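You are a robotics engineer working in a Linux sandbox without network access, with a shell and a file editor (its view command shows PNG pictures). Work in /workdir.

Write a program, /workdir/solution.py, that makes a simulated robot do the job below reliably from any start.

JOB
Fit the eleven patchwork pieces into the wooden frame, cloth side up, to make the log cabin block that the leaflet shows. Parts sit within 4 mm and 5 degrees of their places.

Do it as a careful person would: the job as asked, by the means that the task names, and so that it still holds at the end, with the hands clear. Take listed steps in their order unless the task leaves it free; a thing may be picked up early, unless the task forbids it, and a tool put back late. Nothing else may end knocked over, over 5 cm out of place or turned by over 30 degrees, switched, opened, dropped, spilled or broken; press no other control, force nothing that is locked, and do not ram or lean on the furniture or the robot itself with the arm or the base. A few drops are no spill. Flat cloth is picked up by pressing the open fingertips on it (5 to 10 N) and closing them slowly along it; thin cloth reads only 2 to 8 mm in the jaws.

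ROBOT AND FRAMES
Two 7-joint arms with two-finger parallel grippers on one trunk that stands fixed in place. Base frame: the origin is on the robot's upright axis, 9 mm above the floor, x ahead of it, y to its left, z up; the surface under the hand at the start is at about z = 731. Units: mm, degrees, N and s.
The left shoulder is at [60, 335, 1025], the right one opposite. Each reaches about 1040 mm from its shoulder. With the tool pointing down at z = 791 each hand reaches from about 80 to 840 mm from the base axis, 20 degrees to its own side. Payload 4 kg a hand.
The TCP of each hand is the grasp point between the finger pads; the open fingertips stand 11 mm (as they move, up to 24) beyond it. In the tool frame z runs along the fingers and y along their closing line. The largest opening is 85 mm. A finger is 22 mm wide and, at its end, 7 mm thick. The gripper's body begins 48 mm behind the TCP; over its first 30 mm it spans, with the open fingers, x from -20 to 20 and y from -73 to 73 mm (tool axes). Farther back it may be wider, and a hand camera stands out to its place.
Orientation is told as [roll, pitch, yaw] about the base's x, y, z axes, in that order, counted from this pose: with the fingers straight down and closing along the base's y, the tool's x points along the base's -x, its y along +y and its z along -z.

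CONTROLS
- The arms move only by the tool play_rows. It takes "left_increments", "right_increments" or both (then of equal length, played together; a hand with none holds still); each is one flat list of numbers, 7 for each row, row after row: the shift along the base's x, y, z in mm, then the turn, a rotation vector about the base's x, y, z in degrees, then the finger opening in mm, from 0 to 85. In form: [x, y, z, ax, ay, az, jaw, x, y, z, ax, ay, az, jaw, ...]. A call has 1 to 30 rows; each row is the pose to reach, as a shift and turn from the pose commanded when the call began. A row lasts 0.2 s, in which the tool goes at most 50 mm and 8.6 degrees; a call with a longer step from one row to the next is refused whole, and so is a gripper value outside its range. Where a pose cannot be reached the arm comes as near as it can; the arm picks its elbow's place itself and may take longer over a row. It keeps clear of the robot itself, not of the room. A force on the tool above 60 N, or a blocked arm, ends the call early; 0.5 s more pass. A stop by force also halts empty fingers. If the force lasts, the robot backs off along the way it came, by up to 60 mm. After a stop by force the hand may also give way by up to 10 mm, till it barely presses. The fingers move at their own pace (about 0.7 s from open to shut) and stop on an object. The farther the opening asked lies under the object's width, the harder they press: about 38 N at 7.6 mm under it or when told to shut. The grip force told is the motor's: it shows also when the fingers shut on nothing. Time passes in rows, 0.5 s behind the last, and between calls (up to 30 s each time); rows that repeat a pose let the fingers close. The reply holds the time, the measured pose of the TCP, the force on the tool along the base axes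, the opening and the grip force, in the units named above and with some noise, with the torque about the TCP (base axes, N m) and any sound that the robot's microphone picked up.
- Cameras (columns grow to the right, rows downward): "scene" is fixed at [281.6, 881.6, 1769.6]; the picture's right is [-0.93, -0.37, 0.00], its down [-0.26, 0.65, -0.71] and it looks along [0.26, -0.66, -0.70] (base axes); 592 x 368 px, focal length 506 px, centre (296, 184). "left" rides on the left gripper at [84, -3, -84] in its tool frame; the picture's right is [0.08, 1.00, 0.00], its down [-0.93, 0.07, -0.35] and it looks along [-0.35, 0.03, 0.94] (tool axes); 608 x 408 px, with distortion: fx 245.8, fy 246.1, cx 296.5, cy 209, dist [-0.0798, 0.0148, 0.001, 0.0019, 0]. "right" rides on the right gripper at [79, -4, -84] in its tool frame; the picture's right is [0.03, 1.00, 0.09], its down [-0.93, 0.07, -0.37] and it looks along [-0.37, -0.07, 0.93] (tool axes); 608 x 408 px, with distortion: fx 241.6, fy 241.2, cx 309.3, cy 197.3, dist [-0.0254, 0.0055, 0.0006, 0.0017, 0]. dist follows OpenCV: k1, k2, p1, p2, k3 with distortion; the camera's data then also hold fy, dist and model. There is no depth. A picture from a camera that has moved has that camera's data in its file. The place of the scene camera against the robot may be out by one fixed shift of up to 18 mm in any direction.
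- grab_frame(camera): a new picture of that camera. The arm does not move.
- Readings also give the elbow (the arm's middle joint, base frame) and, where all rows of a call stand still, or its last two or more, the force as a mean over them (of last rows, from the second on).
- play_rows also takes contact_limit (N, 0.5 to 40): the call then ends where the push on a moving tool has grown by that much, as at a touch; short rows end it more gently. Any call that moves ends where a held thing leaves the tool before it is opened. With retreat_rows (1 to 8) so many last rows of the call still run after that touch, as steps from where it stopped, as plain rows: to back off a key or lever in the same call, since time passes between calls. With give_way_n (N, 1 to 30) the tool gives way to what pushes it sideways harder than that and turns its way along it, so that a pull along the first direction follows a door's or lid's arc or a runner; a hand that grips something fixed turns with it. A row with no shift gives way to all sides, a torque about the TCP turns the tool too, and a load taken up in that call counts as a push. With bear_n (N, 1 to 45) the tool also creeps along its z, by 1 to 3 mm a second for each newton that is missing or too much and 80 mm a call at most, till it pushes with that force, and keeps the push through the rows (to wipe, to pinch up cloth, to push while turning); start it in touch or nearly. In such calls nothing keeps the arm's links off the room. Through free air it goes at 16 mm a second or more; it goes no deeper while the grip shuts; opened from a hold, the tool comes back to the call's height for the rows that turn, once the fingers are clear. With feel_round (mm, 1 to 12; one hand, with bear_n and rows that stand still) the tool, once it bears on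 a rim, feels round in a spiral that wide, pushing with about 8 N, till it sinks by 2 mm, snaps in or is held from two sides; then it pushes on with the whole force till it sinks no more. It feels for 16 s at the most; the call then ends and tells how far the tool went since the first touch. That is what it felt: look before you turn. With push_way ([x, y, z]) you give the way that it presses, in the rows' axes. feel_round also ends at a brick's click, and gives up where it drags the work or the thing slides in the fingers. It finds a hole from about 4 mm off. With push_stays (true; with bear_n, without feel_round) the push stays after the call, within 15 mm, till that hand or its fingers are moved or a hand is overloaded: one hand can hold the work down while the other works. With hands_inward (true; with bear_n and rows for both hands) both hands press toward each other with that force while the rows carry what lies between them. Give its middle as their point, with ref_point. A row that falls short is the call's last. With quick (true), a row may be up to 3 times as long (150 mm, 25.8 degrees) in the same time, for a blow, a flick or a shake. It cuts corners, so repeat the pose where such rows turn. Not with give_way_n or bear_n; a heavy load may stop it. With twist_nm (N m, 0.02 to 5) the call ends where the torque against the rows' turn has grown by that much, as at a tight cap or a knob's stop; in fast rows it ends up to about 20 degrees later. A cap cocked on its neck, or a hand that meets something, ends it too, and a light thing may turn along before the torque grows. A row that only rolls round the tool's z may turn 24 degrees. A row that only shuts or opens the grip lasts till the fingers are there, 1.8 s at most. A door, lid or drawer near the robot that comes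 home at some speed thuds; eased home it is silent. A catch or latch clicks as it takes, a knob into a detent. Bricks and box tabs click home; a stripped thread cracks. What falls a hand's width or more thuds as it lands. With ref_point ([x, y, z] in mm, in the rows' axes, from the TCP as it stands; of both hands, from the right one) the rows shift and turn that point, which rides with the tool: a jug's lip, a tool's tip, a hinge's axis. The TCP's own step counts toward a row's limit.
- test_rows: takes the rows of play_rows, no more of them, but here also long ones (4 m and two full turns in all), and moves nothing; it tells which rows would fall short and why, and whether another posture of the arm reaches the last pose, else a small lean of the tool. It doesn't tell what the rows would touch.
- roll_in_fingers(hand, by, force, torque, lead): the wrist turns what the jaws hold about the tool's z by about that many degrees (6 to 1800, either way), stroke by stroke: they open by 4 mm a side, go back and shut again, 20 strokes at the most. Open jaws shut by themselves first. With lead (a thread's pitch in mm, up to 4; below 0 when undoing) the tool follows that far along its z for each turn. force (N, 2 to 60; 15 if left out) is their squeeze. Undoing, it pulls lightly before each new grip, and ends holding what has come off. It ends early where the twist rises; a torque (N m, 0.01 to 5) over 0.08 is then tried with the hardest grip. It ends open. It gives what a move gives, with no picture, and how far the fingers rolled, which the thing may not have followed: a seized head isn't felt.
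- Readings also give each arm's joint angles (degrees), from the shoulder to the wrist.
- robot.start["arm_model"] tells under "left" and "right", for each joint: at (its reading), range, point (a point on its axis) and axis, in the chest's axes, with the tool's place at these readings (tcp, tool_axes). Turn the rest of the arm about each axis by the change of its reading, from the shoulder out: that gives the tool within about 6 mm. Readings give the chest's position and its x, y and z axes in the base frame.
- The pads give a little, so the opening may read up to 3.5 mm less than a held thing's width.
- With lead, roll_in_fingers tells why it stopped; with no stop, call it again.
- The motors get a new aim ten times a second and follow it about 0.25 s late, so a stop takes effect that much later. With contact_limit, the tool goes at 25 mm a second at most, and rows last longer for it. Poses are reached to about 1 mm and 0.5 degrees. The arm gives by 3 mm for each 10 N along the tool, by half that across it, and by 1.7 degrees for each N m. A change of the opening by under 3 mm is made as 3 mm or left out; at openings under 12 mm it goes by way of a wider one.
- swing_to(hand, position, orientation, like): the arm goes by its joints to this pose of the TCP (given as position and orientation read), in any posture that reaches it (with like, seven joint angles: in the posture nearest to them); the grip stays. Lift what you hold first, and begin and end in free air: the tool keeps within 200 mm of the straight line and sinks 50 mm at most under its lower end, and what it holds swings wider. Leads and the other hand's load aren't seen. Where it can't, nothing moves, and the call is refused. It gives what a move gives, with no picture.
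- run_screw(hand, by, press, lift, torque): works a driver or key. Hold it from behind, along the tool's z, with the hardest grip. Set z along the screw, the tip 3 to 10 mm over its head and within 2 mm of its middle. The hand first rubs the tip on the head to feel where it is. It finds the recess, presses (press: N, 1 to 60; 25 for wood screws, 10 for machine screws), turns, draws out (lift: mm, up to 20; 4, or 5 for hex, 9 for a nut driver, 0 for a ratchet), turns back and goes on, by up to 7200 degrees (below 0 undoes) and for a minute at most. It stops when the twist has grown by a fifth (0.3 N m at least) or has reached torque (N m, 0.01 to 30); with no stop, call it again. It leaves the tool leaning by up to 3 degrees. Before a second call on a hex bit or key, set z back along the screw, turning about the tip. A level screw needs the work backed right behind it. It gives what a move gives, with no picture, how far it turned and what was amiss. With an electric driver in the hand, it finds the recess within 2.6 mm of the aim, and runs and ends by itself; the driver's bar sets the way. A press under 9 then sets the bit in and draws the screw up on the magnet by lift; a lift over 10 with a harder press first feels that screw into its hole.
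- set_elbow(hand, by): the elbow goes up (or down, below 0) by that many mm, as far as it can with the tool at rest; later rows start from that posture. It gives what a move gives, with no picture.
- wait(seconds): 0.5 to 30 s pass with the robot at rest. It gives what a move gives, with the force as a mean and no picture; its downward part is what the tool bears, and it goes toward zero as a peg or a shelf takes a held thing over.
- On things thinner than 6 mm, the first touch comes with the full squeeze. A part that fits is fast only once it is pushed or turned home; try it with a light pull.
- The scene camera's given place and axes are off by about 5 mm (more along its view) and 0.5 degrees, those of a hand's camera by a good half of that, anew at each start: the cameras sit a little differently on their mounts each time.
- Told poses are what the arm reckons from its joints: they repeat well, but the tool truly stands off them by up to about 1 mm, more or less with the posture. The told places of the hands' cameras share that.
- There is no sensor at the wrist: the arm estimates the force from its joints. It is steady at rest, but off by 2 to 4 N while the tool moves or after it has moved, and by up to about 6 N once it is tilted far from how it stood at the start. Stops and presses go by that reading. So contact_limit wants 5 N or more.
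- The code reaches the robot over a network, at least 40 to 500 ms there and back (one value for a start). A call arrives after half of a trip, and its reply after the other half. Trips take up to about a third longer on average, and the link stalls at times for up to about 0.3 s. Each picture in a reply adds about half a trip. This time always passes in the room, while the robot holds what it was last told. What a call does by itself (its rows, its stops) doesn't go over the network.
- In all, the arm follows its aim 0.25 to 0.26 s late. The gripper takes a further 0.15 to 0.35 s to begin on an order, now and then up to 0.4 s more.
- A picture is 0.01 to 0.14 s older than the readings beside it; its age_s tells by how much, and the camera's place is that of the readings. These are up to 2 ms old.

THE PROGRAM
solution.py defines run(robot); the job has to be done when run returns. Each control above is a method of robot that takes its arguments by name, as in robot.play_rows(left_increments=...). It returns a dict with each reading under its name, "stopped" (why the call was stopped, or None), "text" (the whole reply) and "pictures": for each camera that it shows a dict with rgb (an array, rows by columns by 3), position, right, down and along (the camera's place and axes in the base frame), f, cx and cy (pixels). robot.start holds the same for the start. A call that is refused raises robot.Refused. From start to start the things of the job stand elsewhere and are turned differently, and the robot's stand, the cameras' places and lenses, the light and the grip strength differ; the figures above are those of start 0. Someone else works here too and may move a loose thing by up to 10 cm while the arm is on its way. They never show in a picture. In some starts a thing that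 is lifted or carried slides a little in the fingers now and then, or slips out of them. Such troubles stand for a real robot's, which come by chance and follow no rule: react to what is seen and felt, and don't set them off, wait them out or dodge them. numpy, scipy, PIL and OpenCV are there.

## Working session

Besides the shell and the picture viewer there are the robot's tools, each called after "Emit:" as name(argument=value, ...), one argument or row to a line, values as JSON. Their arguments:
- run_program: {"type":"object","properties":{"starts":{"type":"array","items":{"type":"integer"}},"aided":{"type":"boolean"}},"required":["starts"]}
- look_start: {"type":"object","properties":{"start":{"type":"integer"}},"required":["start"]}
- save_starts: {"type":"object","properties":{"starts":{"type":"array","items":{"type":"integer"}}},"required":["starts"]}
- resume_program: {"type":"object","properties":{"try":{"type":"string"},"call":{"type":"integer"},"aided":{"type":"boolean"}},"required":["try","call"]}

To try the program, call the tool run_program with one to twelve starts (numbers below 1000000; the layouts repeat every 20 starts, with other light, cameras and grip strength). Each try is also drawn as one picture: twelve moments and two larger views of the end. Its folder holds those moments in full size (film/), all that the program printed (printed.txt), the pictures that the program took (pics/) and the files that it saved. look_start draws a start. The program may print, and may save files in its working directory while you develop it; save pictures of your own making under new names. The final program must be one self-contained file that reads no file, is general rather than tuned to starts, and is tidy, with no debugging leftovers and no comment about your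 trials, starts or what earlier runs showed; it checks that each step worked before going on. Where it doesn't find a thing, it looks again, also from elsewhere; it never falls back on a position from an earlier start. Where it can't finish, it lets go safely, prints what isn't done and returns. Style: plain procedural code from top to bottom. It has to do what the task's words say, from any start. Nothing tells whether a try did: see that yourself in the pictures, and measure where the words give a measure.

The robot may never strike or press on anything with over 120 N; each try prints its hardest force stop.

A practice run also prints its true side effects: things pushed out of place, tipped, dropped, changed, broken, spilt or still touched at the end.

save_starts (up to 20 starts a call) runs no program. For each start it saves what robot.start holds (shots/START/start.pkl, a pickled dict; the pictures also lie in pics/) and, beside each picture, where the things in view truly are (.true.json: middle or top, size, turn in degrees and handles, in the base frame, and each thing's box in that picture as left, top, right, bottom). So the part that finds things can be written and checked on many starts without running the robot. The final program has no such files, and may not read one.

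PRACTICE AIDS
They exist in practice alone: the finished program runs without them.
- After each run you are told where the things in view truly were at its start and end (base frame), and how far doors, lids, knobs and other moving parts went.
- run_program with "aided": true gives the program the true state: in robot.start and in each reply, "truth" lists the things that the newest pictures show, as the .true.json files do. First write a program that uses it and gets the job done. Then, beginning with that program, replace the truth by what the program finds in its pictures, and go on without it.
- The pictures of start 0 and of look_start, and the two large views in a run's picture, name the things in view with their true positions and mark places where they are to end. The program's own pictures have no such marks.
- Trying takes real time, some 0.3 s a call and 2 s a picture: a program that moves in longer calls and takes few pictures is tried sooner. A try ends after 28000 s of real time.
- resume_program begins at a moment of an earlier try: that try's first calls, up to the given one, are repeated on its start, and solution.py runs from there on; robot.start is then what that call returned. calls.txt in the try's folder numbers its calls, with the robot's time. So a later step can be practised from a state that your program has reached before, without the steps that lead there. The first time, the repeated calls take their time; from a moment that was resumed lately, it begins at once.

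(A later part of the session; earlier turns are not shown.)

Emit:
run_program(
  starts=[193,182,58,125,190,187],
)

```text
start 193: the program ran to its end; ended at 725 s after 349 calls; force stops 0; side effects: none; picture: runs/025_start193/film.png
truly, at the start (base frame, mm): red patchwork square middle [552.0, 252.0, 753.0], turned -23.0 degrees; cream patchwork square middle [511.0, -56.0, 753.0], turned -178.0 degrees; yellow patchwork strip middle [825.0, 31.0, 753.0], turned -63.0 degrees; green patchwork strip middle [747.0, 304.0, 753.0], turned 6.0 degrees; teal patchwork strip middle [782.0, 190.0, 753.0], turned 82.0 degrees; pink patchwork strip middle [747.0, -231.0, 753.0], turned -148.0 degrees; white patchwork strip middle [678.0, 221.0, 753.0], turned 2.0 degrees; blue patchwork strip middle [509.0, -260.0, 753.0], turned 34.0 degrees; purple patchwork strip middle [689.0, 343.0, 753.0], turned -173.0 degrees; orange patchwork strip middle [690.0, -307.0, 753.0], turned 137.0 degrees; beige patchwork strip middle [650.0, -381.0, 753.0], turned 128.0 degrees; wooden block frame middle [664.0, -12.0, 752.0], turned -88.0 degrees; red-edged project board middle [664.0, -12.0, 740.0], turned -88.0 degrees
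truly, at the end (base frame, mm): red patchwork square middle [679.0, 5.0, 758.0], turned 1.0 degrees; cream patchwork square middle [681.0, -30.0, 758.0], turned -178.0 degrees; yellow patchwork strip middle [647.0, -13.0, 758.0], turned -89.0 degrees; green patchwork strip middle [663.0, 36.0, 758.0], turned 1.0 degrees; teal patchwork strip middle [714.0, 3.0, 758.0], turned 92.0 degrees; pink patchwork strip middle [681.0, -63.0, 758.0], turned 1.0 degrees; white patchwork strip middle [615.0, -14.0, 758.0], turned 91.0 degrees; blue patchwork strip middle [662.0, 68.0, 758.0], turned -179.0 degrees; purple patchwork strip middle [746.0, 5.0, 758.0], turned 92.0 degrees; orange patchwork strip middle [682.0, -95.0, 758.0], turned -179.0 degrees; beige patchwork strip middle [583.0, -15.0, 758.0], turned 91.0 degrees; pattern binder middle [909.0, -539.0, 903.0], turned -90.0 degrees; case middle [622.0, 773.0, 762.0], turned -85.0 degrees
[113] bearings 0.79 32.29 missing [] 2
[329] not there any more white 0.09 [1. 1. 1. 1.] 
[337] sight white left 0.11 [14.1  1.   0. ] True 
[441] direct teal right 13.21 [54.   0.  20.4] 52.29
[466] laying stopped teal stopped in row 2  [-1.7, 0.8, 0.0] [-0.3 -0.3  6. ]
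[467] set aside teal [ -50.  -279.1   28.1]
{'leaflet': 0.89, 'second': 0.46, 'frame': 0.99, 'confirm': 0.66, 'colour': 1.0}
All eleven pieces are fitted.

start 182: the program ran to its end; ended at 706 s after 368 calls; force stops 0; side effects: none; picture: runs/025_start182/film.png
truly, at the start (base frame, mm): red patchwork square middle [532.0, -345.0, 757.0], turned -137.0 degrees; cream patchwork square middle [587.0, 37.0, 757.0], turned -129.0 degrees; yellow patchwork strip middle [670.0, -286.0, 757.0], turned 22.0 degrees; green patchwork strip middle [721.0, 176.0, 757.0], turned -23.0 degrees; teal patchwork strip middle [765.0, -315.0, 757.0], turned -164.0 degrees; pink patchwork strip middle [839.0, 120.0, 757.0], turned -151.0 degrees; white patchwork strip middle [544.0, -251.0, 757.0], turned 49.0 degrees; blue patchwork strip middle [881.0, 249.0, 757.0], turned -85.0 degrees; purple patchwork strip middle [692.0, -383.0, 757.0], turned 1.0 degrees; orange patchwork strip middle [723.0, 225.0, 757.0], turned 161.0 degrees; beige patchwork strip middle [759.0, -483.0, 756.0], turned 26.0 degrees; pattern binder middle [828.0, -627.0, 911.0], turned -91.0 degrees; wooden block frame middle [718.0, -84.0, 756.0], turned -100.0 degrees; red-edged project board middle [718.0, -84.0, 744.0], turned -100.0 degrees
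truly, at the end (base frame, mm): red patchwork square middle [734.0, -73.0, 762.0], turned -100.0 degrees; cream patchwork square middle [728.0, -106.0, 762.0], turned -100.0 degrees; yellow patchwork strip middle [700.0, -85.0, 762.0], turned 80.0 degrees; green patchwork strip middle [724.0, -39.0, 762.0], turned -10.0 degrees; teal patchwork strip middle [767.0, -81.0, 762.0], turned -100.0 degrees; pink patchwork strip middle [724.0, -137.0, 762.0], turned 170.0 degrees; white patchwork strip middle [669.0, -78.0, 762.0], turned 80.0 degrees; blue patchwork strip middle [730.0, -9.0, 762.0], turned 170.0 degrees; purple patchwork strip middle [798.0, -86.0, 762.0], turned -100.0 degrees; orange patchwork strip middle [718.0, -168.0, 762.0], turned 170.0 degrees; beige patchwork strip middle [639.0, -73.0, 762.0], turned 80.0 degrees; pattern binder middle [828.0, -627.0, 911.0], turned -91.0 degrees
[99] bearings 0.83 31.35 missing [] 2
[128] indirect beige grasp ('right', 5, 3) slide None
[142] set aside beige [-202.1  -22.4   19.4]
[291] indirect blue grasp None slide ('left', 4, array([-31.2,  -2.9]))
[311] indirect blue grasp None slide ('left', 3, array([-31.3,  -0.7]))
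[330] indirect blue grasp ('left', 5, 3) slide None
[341] set aside blue [-81.2 173.   30.3]
{'leaflet': 0.89, 'second': 0.44, 'frame': 0.99, 'confirm': 0.74, 'colour': 1.0}
All eleven pieces are fitted.

start 58: the program ran to its end; ended at 710 s after 380 calls; force stops 0; side effects: none; picture: runs/025_start58/film.png
truly, at the start (base frame, mm): red patchwork square middle [548.0, -180.0, 751.0], turned 128.0 degrees; cream patchwork square middle [540.0, 302.0, 751.0], turned -84.0 degrees; yellow patchwork strip middle [834.0, -105.0, 751.0], turned -80.0 degrees; green patchwork strip middle [780.0, 330.0, 751.0], turned -100.0 degrees; teal patchwork strip middle [777.0, -229.0, 751.0], turned -178.0 degrees; pink patchwork strip middle [667.0, 136.0, 751.0], turned 36.0 degrees; white patchwork strip middle [669.0, 207.0, 751.0], turned 23.0 degrees; blue patchwork strip middle [562.0, -276.0, 751.0], turned -12.0 degrees; purple patchwork strip middle [610.0, 324.0, 751.0], turned 133.0 degrees; orange patchwork strip middle [742.0, -306.0, 751.0], turned -176.0 degrees; beige patchwork strip middle [736.0, -358.0, 751.0], turned -172.0 degrees; wooden block frame middle [684.0, -22.0, 750.0], turned -84.0 degrees; red-edged project board middle [684.0, -22.0, 738.0], turned -84.0 degrees
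truly, at the end (base frame, mm): red patchwork square middle [548.0, -180.0, 751.0], turned 128.0 degrees; cream patchwork square middle [540.0, 302.0, 751.0], turned -84.0 degrees; yellow patchwork strip middle [846.0, -94.0, 751.0], turned -80.0 degrees; green patchwork strip middle [677.0, 27.0, 756.0], turned -174.0 degrees; teal patchwork strip middle [731.0, -2.0, 756.0], turned -84.0 degrees; pink patchwork strip middle [704.0, -70.0, 756.0], turned 6.0 degrees; white patchwork strip middle [633.0, -28.0, 756.0], turned 96.0 degrees; blue patchwork strip middle [674.0, 59.0, 756.0], turned 6.0 degrees; purple patchwork strip middle [763.0, 3.0, 756.0], turned -84.0 degrees; orange patchwork strip middle [707.0, -102.0, 756.0], turned -174.0 degrees; beige patchwork strip middle [601.0, -30.0, 756.0], turned -84.0 degrees; case middle [602.0, 724.0, 758.0], turned -84.0 degrees
[26] swung right [ -95.8   44.1 -116.4   77.5   44.5  117.3  175.3] [  4.5  12.   -1.3  92.2   0.1  75.8 114.2]
[123] bearings 0.82 32.41 missing [] 1
[189] SLIP stopped in row 3  [ 742.1 -306.3  809.5]
Trouble: the orange piece slipped out of the fingers
[326] not there any more white 0.0 [1. 1. 1. 1.] 
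[331] sight white left 0.06 [-23.6  13.8   0. ] True 
[509] indirect yellow grasp None slide ('right', 20, array([18.3, 26.7]))
[524] indirect yellow grasp None slide None
Trouble: the yellow piece cannot be reached
[528] indirect yellow grasp None slide None
Trouble: the yellow piece cannot be reached
[532] indirect yellow grasp None slide None
Trouble: the yellow piece cannot be reached
[574] indirect yellow grasp None slide None
Trouble: the yellow piece cannot be reached
[577] indirect yellow grasp None slide None
Trouble: the yellow piece cannot be reached
[581] indirect yellow grasp None slide None
Trouble: the yellow piece cannot be reached
[585] indirect yellow grasp None slide None
Trouble: the yellow piece cannot be reached
[589] indirect yellow grasp None slide None
Trouble: the yellow piece cannot be reached
[634] indirect yellow grasp None slide None
Trouble: the yellow piece cannot be reached
[638] indirect yellow grasp None slide None
Trouble: the yellow piece cannot be reached
[642] indirect yellow grasp None slide None
Trouble: the yellow piece cannot be reached
[646] indirect yellow grasp None slide None
Trouble: the yellow piece cannot be reached
[650] indirect yellow grasp None slide None
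Trouble: the yellow piece cannot be reached
[696] indirect yellow grasp None slide None
Trouble: the yellow piece cannot be reached
[700] indirect yellow grasp None slide None
Trouble: the yellow piece cannot be reached
{'leaflet': 0.87, 'second': 0.45, 'frame': 0.93, 'confirm': 0.86, 'colour': 1.0}
Not fitted: yellow, cream, red

start 125: the program ran to its end; ended at 835 s after 364 calls; force stops 0; side effects: none; picture: runs/025_start125/film.png
truly, at the start (base frame, mm): red patchwork square middle [522.0, 26.0, 758.0], turned -58.0 degrees; cream patchwork square middle [597.0, -215.0, 758.0], turned 47.0 degrees; yellow patchwork strip middle [808.0, 260.0, 758.0], turned -104.0 degrees; green patchwork strip middle [733.0, -198.0, 758.0], turned -15.0 degrees; teal patchwork strip middle [733.0, 139.0, 758.0], turned -166.0 degrees; pink patchwork strip middle [782.0, -250.0, 758.0], turned -161.0 degrees; white patchwork strip middle [668.0, 174.0, 758.0], turned -146.0 degrees; blue patchwork strip middle [553.0, -318.0, 758.0], turned -83.0 degrees; purple patchwork strip middle [740.0, -330.0, 758.0], turned 6.0 degrees; orange patchwork strip middle [685.0, 323.0, 758.0], turned 157.0 degrees; beige patchwork strip middle [740.0, -408.0, 758.0], turned 3.0 degrees; wooden block frame middle [682.0, -47.0, 757.0], turned -84.0 degrees; red-edged project board middle [682.0, -47.0, 745.0], turned -84.0 degrees
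truly, at the end (base frame, mm): red patchwork square middle [695.0, -31.0, 763.0], turned -85.0 degrees; cream patchwork square middle [698.0, -63.0, 763.0], turned -173.0 degrees; yellow patchwork strip middle [665.0, -49.0, 763.0], turned 96.0 degrees; green patchwork strip middle [676.0, -1.0, 763.0], turned 6.0 degrees; teal patchwork strip middle [726.0, -27.0, 763.0], turned 95.0 degrees; pink patchwork strip middle [703.0, -94.0, 763.0], turned -174.0 degrees; white patchwork strip middle [634.0, -52.0, 763.0], turned -84.0 degrees; blue patchwork strip middle [673.0, 29.0, 763.0], turned 6.0 degrees; purple patchwork strip middle [758.0, -26.0, 763.0], turned -84.0 degrees; orange patchwork strip middle [705.0, -124.0, 763.0], turned 6.0 degrees; beige patchwork strip middle [604.0, -56.0, 763.0], turned 96.0 degrees; case middle [597.0, 699.0, 768.0], turned -84.0 degrees
[15] swung right [ -40.8    5.     5.9   95.3   -0.5   79.8 -133.1] [  4.4  12.   -1.5  92.2   0.2  75.8 114.1]
[134] bearings 0.85 30.83 missing [] 2
[271] not there any more purple 0.0 [0.2 0.2 0.2 0.  0. ] 
[278] sight purple right 0.0 [18.1 11.1  0. ] True 
[612] indirect yellow grasp ('left', -5, 2) slide None
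[625] set aside yellow [-34.1 177.1  28.6]
[796] confirm red -0.16 0.84 [-0.8 -1.5 -0.  -2.7] 
[818] corrected red [-0.9 -1.1  0.   0.1]
{'leaflet': 0.86, 'second': 0.45, 'frame': 1.0, 'confirm': 0.75, 'colour': 1.0}
All eleven pieces are fitted.

start 190: the program ran to its end; ended at 790 s after 351 calls; force stops 0; side effects: none; picture: runs/025_start190/film.png
truly, at the start (base frame, mm): red patchwork square middle [551.0, 214.0, 750.0], turned -150.0 degrees; cream patchwork square middle [476.0, -146.0, 745.0], turned 84.0 degrees; yellow patchwork strip middle [686.0, 388.0, 745.0], turned 10.0 degrees; green patchwork strip middle [622.0, -190.0, 750.0], turned 49.0 degrees; teal patchwork strip middle [726.0, -233.0, 750.0], turned -25.0 degrees; pink patchwork strip middle [781.0, 173.0, 750.0], turned 134.0 degrees; white patchwork strip middle [663.0, 238.0, 750.0], turned -116.0 degrees; blue patchwork strip middle [561.0, -258.0, 750.0], turned -70.0 degrees; purple patchwork strip middle [613.0, 303.0, 750.0], turned -91.0 degrees; orange patchwork strip middle [694.0, -300.0, 750.0], turned 177.0 degrees; beige patchwork strip middle [702.0, -357.0, 750.0], turned -6.0 degrees; wooden block frame middle [648.0, -11.0, 749.0], turned -88.0 degrees; red-edged project board middle [648.0, -11.0, 738.0], turned -88.0 degrees
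truly, at the end (base frame, mm): red patchwork square middle [660.0, 3.0, 754.0], turned -177.0 degrees; cream patchwork square middle [662.0, -27.0, 754.0], turned 93.0 degrees; yellow patchwork strip middle [631.0, -12.0, 754.0], turned -87.0 degrees; green patchwork strip middle [645.0, 35.0, 754.0], turned -177.0 degrees; teal patchwork strip middle [692.0, 5.0, 754.0], turned -87.0 degrees; pink patchwork strip middle [665.0, -56.0, 754.0], turned -177.0 degrees; white patchwork strip middle [601.0, -13.0, 754.0], turned -87.0 degrees; blue patchwork strip middle [643.0, 64.0, 754.0], turned 3.0 degrees; purple patchwork strip middle [722.0, 8.0, 754.0], turned -87.0 degrees; orange patchwork strip middle [666.0, -86.0, 754.0], turned -177.0 degrees; beige patchwork strip middle [572.0, -15.0, 754.0], turned 93.0 degrees; orange thread reel middle [404.0, 706.0, 751.0], turned -88.0 degrees; case middle [611.0, 738.0, 759.0], turned -88.0 degrees; pattern binder middle [887.0, -536.0, 903.0], turned -95.0 degrees
[121] bearings 0.76 29.84 missing [] 2
[574] indirect yellow grasp ('left', -5, 3) slide None
[590] set aside yellow [ 17.8 172.9  28.5]
[663] indirect cream grasp ('right', 0, 1) slide None
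[675] set aside cream [-118.3 -175.    29.9]
{'leaflet': 0.88, 'second': 0.44, 'frame': 0.99, 'confirm': 0.93, 'colour': 1.0}
All eleven pieces are fitted.

start 187: the program ran to its end; ended at 840 s after 407 calls; force stops 0; side effects: none; picture: runs/025_start187/film.png
truly, at the start (base frame, mm): red patchwork square middle [510.0, 118.0, 762.0], turned 34.0 degrees; cream patchwork square middle [526.0, 288.0, 762.0], turned -104.0 degrees; yellow patchwork strip middle [741.0, -116.0, 762.0], turned -22.0 degrees; green patchwork strip middle [813.0, 380.0, 762.0], turned 4.0 degrees; teal patchwork strip middle [728.0, 217.0, 762.0], turned -172.0 degrees; pink patchwork strip middle [848.0, -204.0, 759.0], turned 86.0 degrees; white patchwork strip middle [646.0, 353.0, 762.0], turned 4.0 degrees; blue patchwork strip middle [538.0, -179.0, 762.0], turned 90.0 degrees; purple patchwork strip middle [697.0, -193.0, 762.0], turned -37.0 degrees; orange patchwork strip middle [825.0, 459.0, 758.0], turned 151.0 degrees; beige patchwork strip middle [654.0, -324.0, 760.0], turned 163.0 degrees; wooden block frame middle [669.0, 68.0, 761.0], turned -89.0 degrees; red-edged project board middle [669.0, 68.0, 749.0], turned -89.0 degrees
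truly, at the end (base frame, mm): red patchwork square middle [684.0, 82.0, 767.0], turned 0.0 degrees; cream patchwork square middle [684.0, 48.0, 767.0], turned -180.0 degrees; yellow patchwork strip middle [652.0, 64.0, 767.0], turned 90.0 degrees; green patchwork strip middle [668.0, 113.0, 767.0], turned 0.0 degrees; teal patchwork strip middle [716.0, 82.0, 767.0], turned -90.0 degrees; pink patchwork strip middle [685.0, 17.0, 767.0], turned -180.0 degrees; white patchwork strip middle [621.0, 66.0, 767.0], turned -90.0 degrees; blue patchwork strip middle [668.0, 145.0, 767.0], turned 0.0 degrees; purple patchwork strip middle [748.0, 82.0, 767.0], turned 91.0 degrees; orange patchwork strip middle [686.0, -14.0, 767.0], turned -180.0 degrees; beige patchwork strip middle [590.0, 65.0, 767.0], turned 90.0 degrees; pattern binder middle [910.0, -427.0, 914.0], turned -85.0 degrees; case middle [669.0, 832.0, 772.0], turned -65.0 degrees
[110] bearings 0.79 31.45 missing [] 2
[124] indirect beige grasp ('right', 0, 0) slide None
[142] set aside beige [ -32.  -350.    27.6]
[210] indirect orange grasp None slide ('left', 1, array([-13.8, -25.2]))
[374] PLAY right [ 0.7 -0.1  6.3] [0.  0.1 0.2] [35.1, 76.0, -27.1, 22.3, 32.1, 78.5, 134.0] [0.6, -1.8, 6.0] 
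[374] laying stopped blue None [0.6, -1.8, 6.0] [ 0.7 -0.1  6.3]
[375] PLAY right [-2.3 -0.1 -7.4] [-0.   0.5 -0.2] [35.6, 75.2, -27.2, 19.6, 31.5, 82.1, 135.2] [0.0, -0.5, -1.9] 
[375] set aside blue [ -88.8 -175.    29.1]
[379] slid blue [-1.6 -0.  -0. ] -0.34 0.52
[491] indirect pink grasp None slide ('right', 3, array([-31.4,   2.1]))
[511] indirect pink grasp ('right', 10, 6) slide None
[523] set aside pink [ -75.1 -179.1   29.7]
[597] stopped going down teal [0.2 0.2 0.9]
{'leaflet': 0.83, 'second': 0.45, 'frame': 0.98, 'confirm': 0.72, 'colour': 1.0}
All eleven pieces are fitted.
```

```bash
cd /workdir; ls; ls dev; wc -l dev/p*.py; cat dev/p4.py
```

```text
dev
pics
runs
shots
solution.py
start0
a.py
b.py
base.py
build.py
cols.pkl
dbg.py
e.py
ed.py
geo.py
lib.py
m_left0.png
m_left1.png
m_right0.png
m_right1.png
m_scene0.png
m_scene1.png
mont.py
p1.py
p2.py
p3.py
p4.py
p5.py
p6.py
p7.py
p8.py
sight.py
t1.py
t10.py
t11.py
t12.py
t13.py
t14.py
t15.py
t16.py
t17.py
t18.py
t19.py
t2.py
t20.py
t3.py
t4.py
t5.py
t6.py
t7.py
t8.py
t9.py
trail.py
v.png
x0.py
x1.py
  230 dev/p1.py
  345 dev/p2.py
  368 dev/p3.py
  320 dev/p4.py
  147 dev/p5.py
  193 dev/p6.py
  287 dev/p7.py
   52 dev/p8.py
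 1942 total


# ---------------------------------------------------------------- planning

STANDOFF = 3.5          # how far from its wall a tilted piece's low end comes down
SNUG = 0.8              # how far a piece is taken past the point where it should touch


def finger_thickness(height):
    """How thick a finger is so far above its tip."""
    return float(np.interp(height, [6, 10, 26], [7, 12, 14]))


def gripper_balls(opening):
    """Rows of x, y, z and radius, in the tool's axes, that outline the fingers, the camera and the wrist."""
    tip, half = tip_reach(opening), opening / 2
    balls = [(0, 0, -90, 42), (85, 0, -97, 33), (0, 0, -150, 50), (0, 0, -230, 50), (0, 0, -WRIST, 60)]
    for side in (1, -1):
        balls += [(0, side * (half + 12), tip - 50, 18), (0, side * (half / 2 + 32), -64, 22), (55, side * 25, -180, 35)]
        for height in (0, 6, 10, 17, 26):
            across = side * (half + finger_thickness(height) * np.array([0, 0.5, 1]))
            balls += [(x, y, tip - height, 0) for x, y in product((-11, -5.5, 0, 5.5, 11), across)]
    return np.array(balls)


def piece_balls(half):
    """The same for a piece, in its own axes."""
    along = np.linspace(-half[0], half[0], 1 + round(half[0] / 4))
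    return np.array([(x, y * half[1], z * half[2], 0) for x, y, z in product(along, (-1, -0.3, 0.3, 1), (-1, 0, 1))])


def room(poses, balls, boxes):
    """The least gap between the boxes and the balls at any of the poses."""
    points = np.array([carried(pose, balls[:, :3]) for pose in poses])
    return (clearance(points, boxes) - balls[:, 3]).min()


def lowest(pose, balls):
    return (carried(pose, balls[:, :3])[:, 2] - balls[:, 3]).min()


def parked(job, hand):
    """Where a hand waits while the other one works."""
    _, y, z = carried(job.board, [490 - job.board[0, 3], SIDE[hand] * (job.leeway - 160), 170])
    return tool_pose([490, y, z], 180)


def tall_boxes(job, hand):
    """What a hand has to keep out of: the leaflet, the other hand, the clutter and the unseen room at both sides."""
    other = (parked(job, OTHER[hand]) @ shift(30, 0, -160), np.array([90.0, 80.0, 190.0]))
    sides = [(job.board @ shift(y=side * (job.leeway + 900)), np.full(3, 900.0)) for side in (1, -1)]
    return [job.leaflet, other] + job.clutter + sides


def workable(job, hand, poses, opening):
    """Whether the hand reaches all the poses, clear of the tall things."""
    return (all(in_reach(job, hand, pose, 2.0) for pose in poses)
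            and room(poses, gripper_balls(opening), tall_boxes(job, hand)) > 4)


def place_of(job, name):
    """A piece's pose in the finished block, with its y pointing outward."""
    middle, out = job.places[name]
    return job.frame @ shift(*middle * job.unit, (FLOOR + THICK / 2) * job.unit) @ turn(z=heading(out) - 90)


def free_rows(job, name):
    """How many rows, up to two, are still empty on the inner side of a piece's place."""
    fitted = [(place_of(job, other), half_sizes(job, other)) for other in job.fitted]
    for rows in (0, 1):
        cells = job.unit * np.array([(k - (LENGTH[name] - 1) / 2, -1 - rows, 0) for k in range(LENGTH[name])])
        if clearance(carried(place_of(job, name), cells), fitted).min() < 0:
            return rows
    return 2


def laying(job, hand, name, hold, roll, end):
    """The tool poses that lay a piece, held as given and rolled by so many degrees, into its place.

    The place is only 2 mm longer than the piece. So one end dips in first, away from its wall, and
    slides up to that wall; then the other end has all the play as it comes down. The poses are:
    dipped, touching, level, down. It is set down a finger's width inward of its place; where there
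    is no room for that, a corner dips in first, and the fingers stay above the other pieces.
    """
    place, half, slack = place_of(job, name), half_sizes(job, name), (INNER - 3) * job.unit
    side = np.sign(-arm_line(job, hand, place @ hold) @ place[:3, 1])
    dip, over = 3.6 + 0.3 * LENGTH[name], 2.6 + 0.7 * LENGTH[name]
    walled, fingers = free_rows(job, name) == 0, gripper_balls(job.unit)
    gap = 0.4 * job.unit if free_rows(job, name) == 1 else 18.0

    def wall(x, y):
        beyond = carried(inverse(job.frame) @ place, [x * (half[0] + 8), y * (half[1] + 8), 0])
        return job.unit * (RIM - FLOOR if np.abs(beyond[:2]).max() > INNER * job.unit else THICK)

    def pose(back, height, pitch, bank):
        across = slack + SNUG - back if walled else -side * gap
        corner = shift(end * (half[0] + slack + SNUG - back), side * (half[1] + across), height + dip - half[2])
        return (place @ corner @ turn(y=end * pitch) @ turn(x=-side * bank)
                @ shift(-end * half[0], -side * half[1], half[2] - dip) @ hold)

    height = wall(end, 0) - dip
    pitch = np.degrees(np.arcsin(max(wall(-end, 0) + over - height, 0) / (2 * half[0])))
    bank = np.degrees(np.arcsin((wall(0, -side) + over - height) / (2 * half[1]))) if walled else 0
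    poses = [pose(back, height, pitch, max(roll, bank)) for back in (STANDOFF + SNUG, 0)] + [pose(0, height, 0, roll)]
    ground = place[2, 3] + (half[2] if walled else -half[2])
    return poses + [shift(z=-min(height, lowest(poses[-1], fingers) - ground - 1.2)) @ poses[-1]]


def layings(job, hand, name, hold, roll):
    """The workable ways to lay a piece that is held as given."""
    quarters = range(0, 360, 90 if LENGTH[name] == 1 and free_rows(job, name) == 0 else 180)
    ways = [laying(job, hand, name, turn(z=quarter) @ hold, roll, end) for quarter, end in product(quarters, (1, -1))]
    return [poses for poses in ways if workable(job, hand, [shift(z=25) @ poses[0]] + poses, job.unit)]


def hold_of(half, offset, pitch, roll, depth):
    """The tool's pose in a piece's axes when it holds it across, with the pads' lowest corner so deep."""
    middle = depth - 11 * abs(np.sin(np.radians(pitch))) - half[1] * abs(np.sin(np.radians(roll)))
    return (shift(offset, 0, half[2] - middle) @ turn(x=roll) @ turn(y=pitch) @ DOWN
            @ shift(z=-tip_reach(2 * half[1])))


def grasps(job, name, piece, rolls, depths):
    """The grasps of a piece that are in reach, each with its cost. The fingers' room is not checked yet."""
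    half, found = piece.half, []
    count = int((half[0] - 11) / 9)
    offsets = np.linspace(-1, 1, 2 * count + 1) * (half[0] - 12) * (count > 0)
    quarters = range(0, 360, 90 if half[0] == half[1] else 180)
    for offset, pitch, roll, depth in product(offsets, range(-48, 49, 8), rolls, depths):
        if depth - 2 * half[1] * abs(np.sin(np.radians(roll))) < 5:
            continue
        hold = hold_of(half, offset, pitch, roll, depth)
        for hand in HANDS:
            near_end = carried(inverse(hold @ job.mount[hand]), half * [-1, 0, 1])
            astray = max(0.0, -SIDE[hand] * carried(inverse(job.board), piece.pose[:3, 3])[1])
            cost = ((pitch / 16) ** 2 + (offset / 30) ** 2 + (roll / 4) ** 2 + (max(depths) - depth) / 1.5
                    + 4 * (near_end[1] < -0.52 * near_end[2]) + (astray / 120) ** 2)
            for quarter in quarters:
                tool = piece.pose @ turn(z=quarter) @ hold
                if in_reach(job, hand, tool, 4.0):
                    found.append(SimpleNamespace(hand=hand, quarter=quarter, hold=hold, roll=roll, tool=tool, cost=cost))
    return found


def approach(piece, grasp, height):
    """The tool's pose so far above a grasp, on the way that keeps the piece between the pads."""
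    way = (piece.pose @ turn(z=grasp.quarter) @ turn(x=grasp.roll))[:3, 2]
    return shift(*way * height) @ piece.pose @ turn(z=grasp.quarter) @ grasp.hold


def best_grasp(job, name, piece, candidates, further_cost):
    """The cheapest of the grasps for which there is room and a way to go on, with its opening; or None."""
    near = [(pose, half) for pose, half in fixed_boxes(job) + piece_boxes(job, name)
            if clearance(piece.pose[:3, 3], [(pose, half)]) < piece.half[0] + 110]
    best = None
    for grasp in sorted(candidates, key=lambda grasp: grasp.cost):
        if best and grasp.cost >= best.cost:
            break
        poses = [approach(piece, grasp, height) for height in (0, 6, 40)]
        width = 2 * piece.half[1] + 2 * piece.half[2] * abs(np.sin(np.radians(grasp.roll)))
        if room(poses[:1], gripper_balls(width), near) < 1.0:
            continue
        for margin, cost in ((10, 0), (7, 1), (4.5, 3), (2.5, 8)):
            grasp.opening = width + 2 * margin
            if (grasp.opening <= 85 and room(poses[:2], gripper_balls(grasp.opening), near) > 1.5
                    and workable(job, grasp.hand, poses[::2], grasp.opening)):
                cramped = max(0.0, 20 - room(poses, gripper_balls(grasp.opening), tall_boxes(job, grasp.hand)))
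                grasp.cost += cost + cramped / 8 + further_cost(grasp)
                if grasp.cost < (best.cost if best else np.inf):
                    best = grasp
                break
    return best


BANKS = range(0, 15, 2)


def direct_grasp(job, name, piece):
    """The best grasp with which a piece can go straight into its place, or None."""
    rows = free_rows(job, name)

    def laying_cost(grasp):
        for roll in BANKS:
            if layings(job, grasp.hand, name, grasp.hold, roll):
                return (roll / (4 if rows == 2 else 1.5)) ** 2
        return np.inf

    depths = [2 * piece.half[2] - 4.5, 8.5, 6.5] if rows == 2 else [6.5]
    return best_grasp(job, name, piece, grasps(job, name, piece, [0], depths), laying_cost)


def any_grasp(job, name, piece):
    """The best grasp with which a piece can be lifted at all, or None."""
    depths = 2 * piece.half[2] - np.array([3.5, 6.5, 9.5])
    return best_grasp(job, name, piece, grasps(job, name, piece, (0, 5, -5, 10, -10), depths), lambda grasp: 0.0)


def poking(job, hand, point, yaw, onward=(0.0, 0.0, 0.0)):
    """The pose of the shut fingers with their tips on a point, as upright as lets them go onward from there."""
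    outward = (point - job.shoulder[hand]) * [1, 1, 0]
    spare = 12 + max(0.0, outward @ onward / np.linalg.norm(outward))
    pose = leaned_into_reach(job, hand, tool_pose(point + [0, 0, tip_reach(0)], yaw), spare, point)
    return shift(z=point[2] - lowest(pose, gripper_balls(0))) @ pose


def spin_to(job, hand, pose):
    """How far the wrist has to turn for a pose."""
    return abs(winding(job, hand, pose) - present_winding(job, hand))


def by_least_spin(job, hand, poses):
    return sorted(poses, key=lambda pose: spin_to(job, hand, pose))


def fingertips(height):
    """Points on the edges of the shut fingers, up to so far above their tips, in the tool's axes."""
    return np.array([(x, y * finger_thickness(up), tip_reach(0) - up)
                     for x, y, up in product(np.linspace(-11, 11, 9), (-1, 0, 1), np.arange(0, height + 0.1, 0.5))])


def pushing(job, hand, name, edge, way, distance):
    """Where the shut fingers begin and end to push a piece so far this way, at a spot of its top edge; or None.

    Only their last few mm are upright: higher up, their backs would press the piece down.
    """
    point, boxes = edge - 10 * way - [0, 0, 5.3], fixed_boxes(job) + piece_boxes(job, name)
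    poses = [poking(job, hand, point, heading(way) + quarter, distance * way) for quarter in (90, -90)]
    for pose in by_least_spin(job, hand, poses):
        tips = carried(pose, fingertips(6)) - edge
        if tips[:, 2].min() < -4.8:
            tips = tips[tips[:, 2] < 0]
            touch = -(tips @ way).max()
            aside = -(tips[tips @ way > -touch - 0.3].mean(0) + touch * way) * [1, 1, 0]
            for part, spare in product((1, 0.6, 0.3, 0), (3.5, 2.7, 2.0, 1.4)):
                start, end = (shift(*part * aside + way * (touch + on)) @ pose for on in (-spare, distance))
                if (room([start, end], gripper_balls(0), boxes) > max(spare - 1, part)
                        and workable(job, hand, [shift(z=30) @ start, start, end], 0)):
                    return start, end
    return None


def dragging(job, name, piece, way):
    """The hand and the pose in which its shut fingers press on a piece's top to draw it along; or None."""
    top, boxes = carried(piece.pose, [0, 0, piece.half[2]]), frame_boxes(job) + piece_boxes(job, name)
    for hand in sorted(HANDS, key=lambda hand: np.linalg.norm(top - job.shoulder[hand])):
        onward = way * (way @ (top - job.shoulder[hand]) > 0) + [14, 0, 0]
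        poses = [poking(job, hand, top, heading(piece.pose[:3, 0]) + quarter, onward) for quarter in range(0, 360, 90)]
        for pose in by_least_spin(job, hand, poses[::2]) + poses[1::2]:
            tips = carried(pose, fingertips(0))
            over = (tips - top) @ piece.pose[:3, 2]
            start = shift(*top - tips[over < over.min() + 1].mean(0)) @ pose
            stations = [start, shift(*way) @ start, shift(z=30) @ start]
            if (np.linalg.norm(lean_and_yaw(start)[0]) < 36 and workable(job, hand, stations, 0)
                    and room(stations, gripper_balls(0), boxes) > -1):
                return hand, start
    return None


def best_slide(job, name, piece):
    """The best stroke that draws a piece, which is hard to grasp where it lies, toward a better spot; or None."""
    others, best = frame_boxes(job)[1:] + piece_boxes(job, name) + [job.leaflet] + job.clutter, None
    balls, ground = piece_balls(piece.half), fixed_boxes(job) + piece_boxes(job, name)
    squeeze = min(4.0, room([piece.pose], balls, others) - 1.5)
    for angle in range(0, 360, 45):
        way, pose = turn(z=heading(piece.pose[:3, 0]) + angle)[:3, 0], piece.pose
        longest = min(60.0, 2 * piece.half[1 if angle % 180 else 0])
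        for distance in range(15, 181, 15):
            ahead = shift(*way * 15) @ pose
            pose, stroke = settled(ahead, piece.half, ground), way * min(1.25 * distance + 10, longest)
            blocked = room([ahead], balls, others) < squeeze or (ahead[2, 2] > 0.9999 and (pose - ahead)[2, 3] > 1)
            astray = (np.abs(carried(inverse(job.board), pose[:3, 3])) - BOARD)[:2].max() > 70
            press = None if blocked or astray else dragging(job, name, piece, stroke)
            if not press or (best and distance / 30 > best.cost):
                break
            grasp = any_grasp(job, name, SimpleNamespace(pose=pose, half=piece.half))
            cost = distance / 30 + 3 * (pose[2, 2] < 0.999) + (grasp.cost if grasp else np.inf)
            if cost < (best.cost if best else np.inf):
                best = SimpleNamespace(press=press, stroke=stroke, cost=cost)
    return best


def free_spot(job, name):
    """The tool pose that sets the held piece down where it lies level and free and is easy to take again."""
    hand, half, hold = job.held.hand, job.held.half, job.held.hold
    others = frame_boxes(job)[1:] + piece_boxes(job, name) + [job.leaflet] + job.clutter
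    balls, spots = piece_balls(half), []
    for x, y, yaw in product(range(-200, 101, 25), range(-350, 351, 25), range(0, 180, 30)):
        pose = job.board @ shift(x, y) @ turn(z=yaw)
        ground = heights(carried(pose, CORNERS * (half + 8)), fixed_boxes(job))
        in_frame = ground[0] > job.board[2, 3] + 2
        if np.ptp(ground) > 0.1 or (in_frame and name != next_piece(job)):
            continue
        pose[2, 3] = ground[0] + half[2]
        free = room([pose], balls, others)
        if free > 8:
            cost = 150 / min(free, 40) + max(0, pose[0, 3] - 640) / 50 + abs(pose[1, 3]) / 150 + 3 * in_frame
            spots.append((cost + np.linalg.norm((pose - job.aim[hand])[:2, 3]) / 200 + 2 * (x < -BOARD[0]), pose))
    fallback = None
    for _, pose in sorted(spots, key=lambda spot: spot[0])[:80]:
        for tool in by_least_spin(job, hand, [pose @ hold, pose @ turn(z=180) @ hold]):
            if workable(job, hand, [tool, shift(z=50) @ tool], 85) and room([tool], gripper_balls(50), others) > 4:
                if name != next_piece(job) or direct_grasp(job, name, SimpleNamespace(pose=pose, half=half)):
                    return tool
                fallback = tool if fallback is None else fallback
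    if fallback is None:
        raise Stuck(f"there is no free spot for the {name} piece")
    return fallback


def next_piece(job):
    return next((name for name in job.places if name not in job.fitted), None)


def in_the_way(job):
    """A piece that lies over the inside of the frame before its turn, if there is one."""
    for name, piece in job.pieces.items():
        spots = carried(inverse(job.frame) @ piece.pose, piece_balls(piece.half)[:, :3])
        if name not in job.fitted + [next_piece(job)] and np.abs(spots[:, :2]).max(1).min() < INNER * job.unit:
            return name
    return None
```

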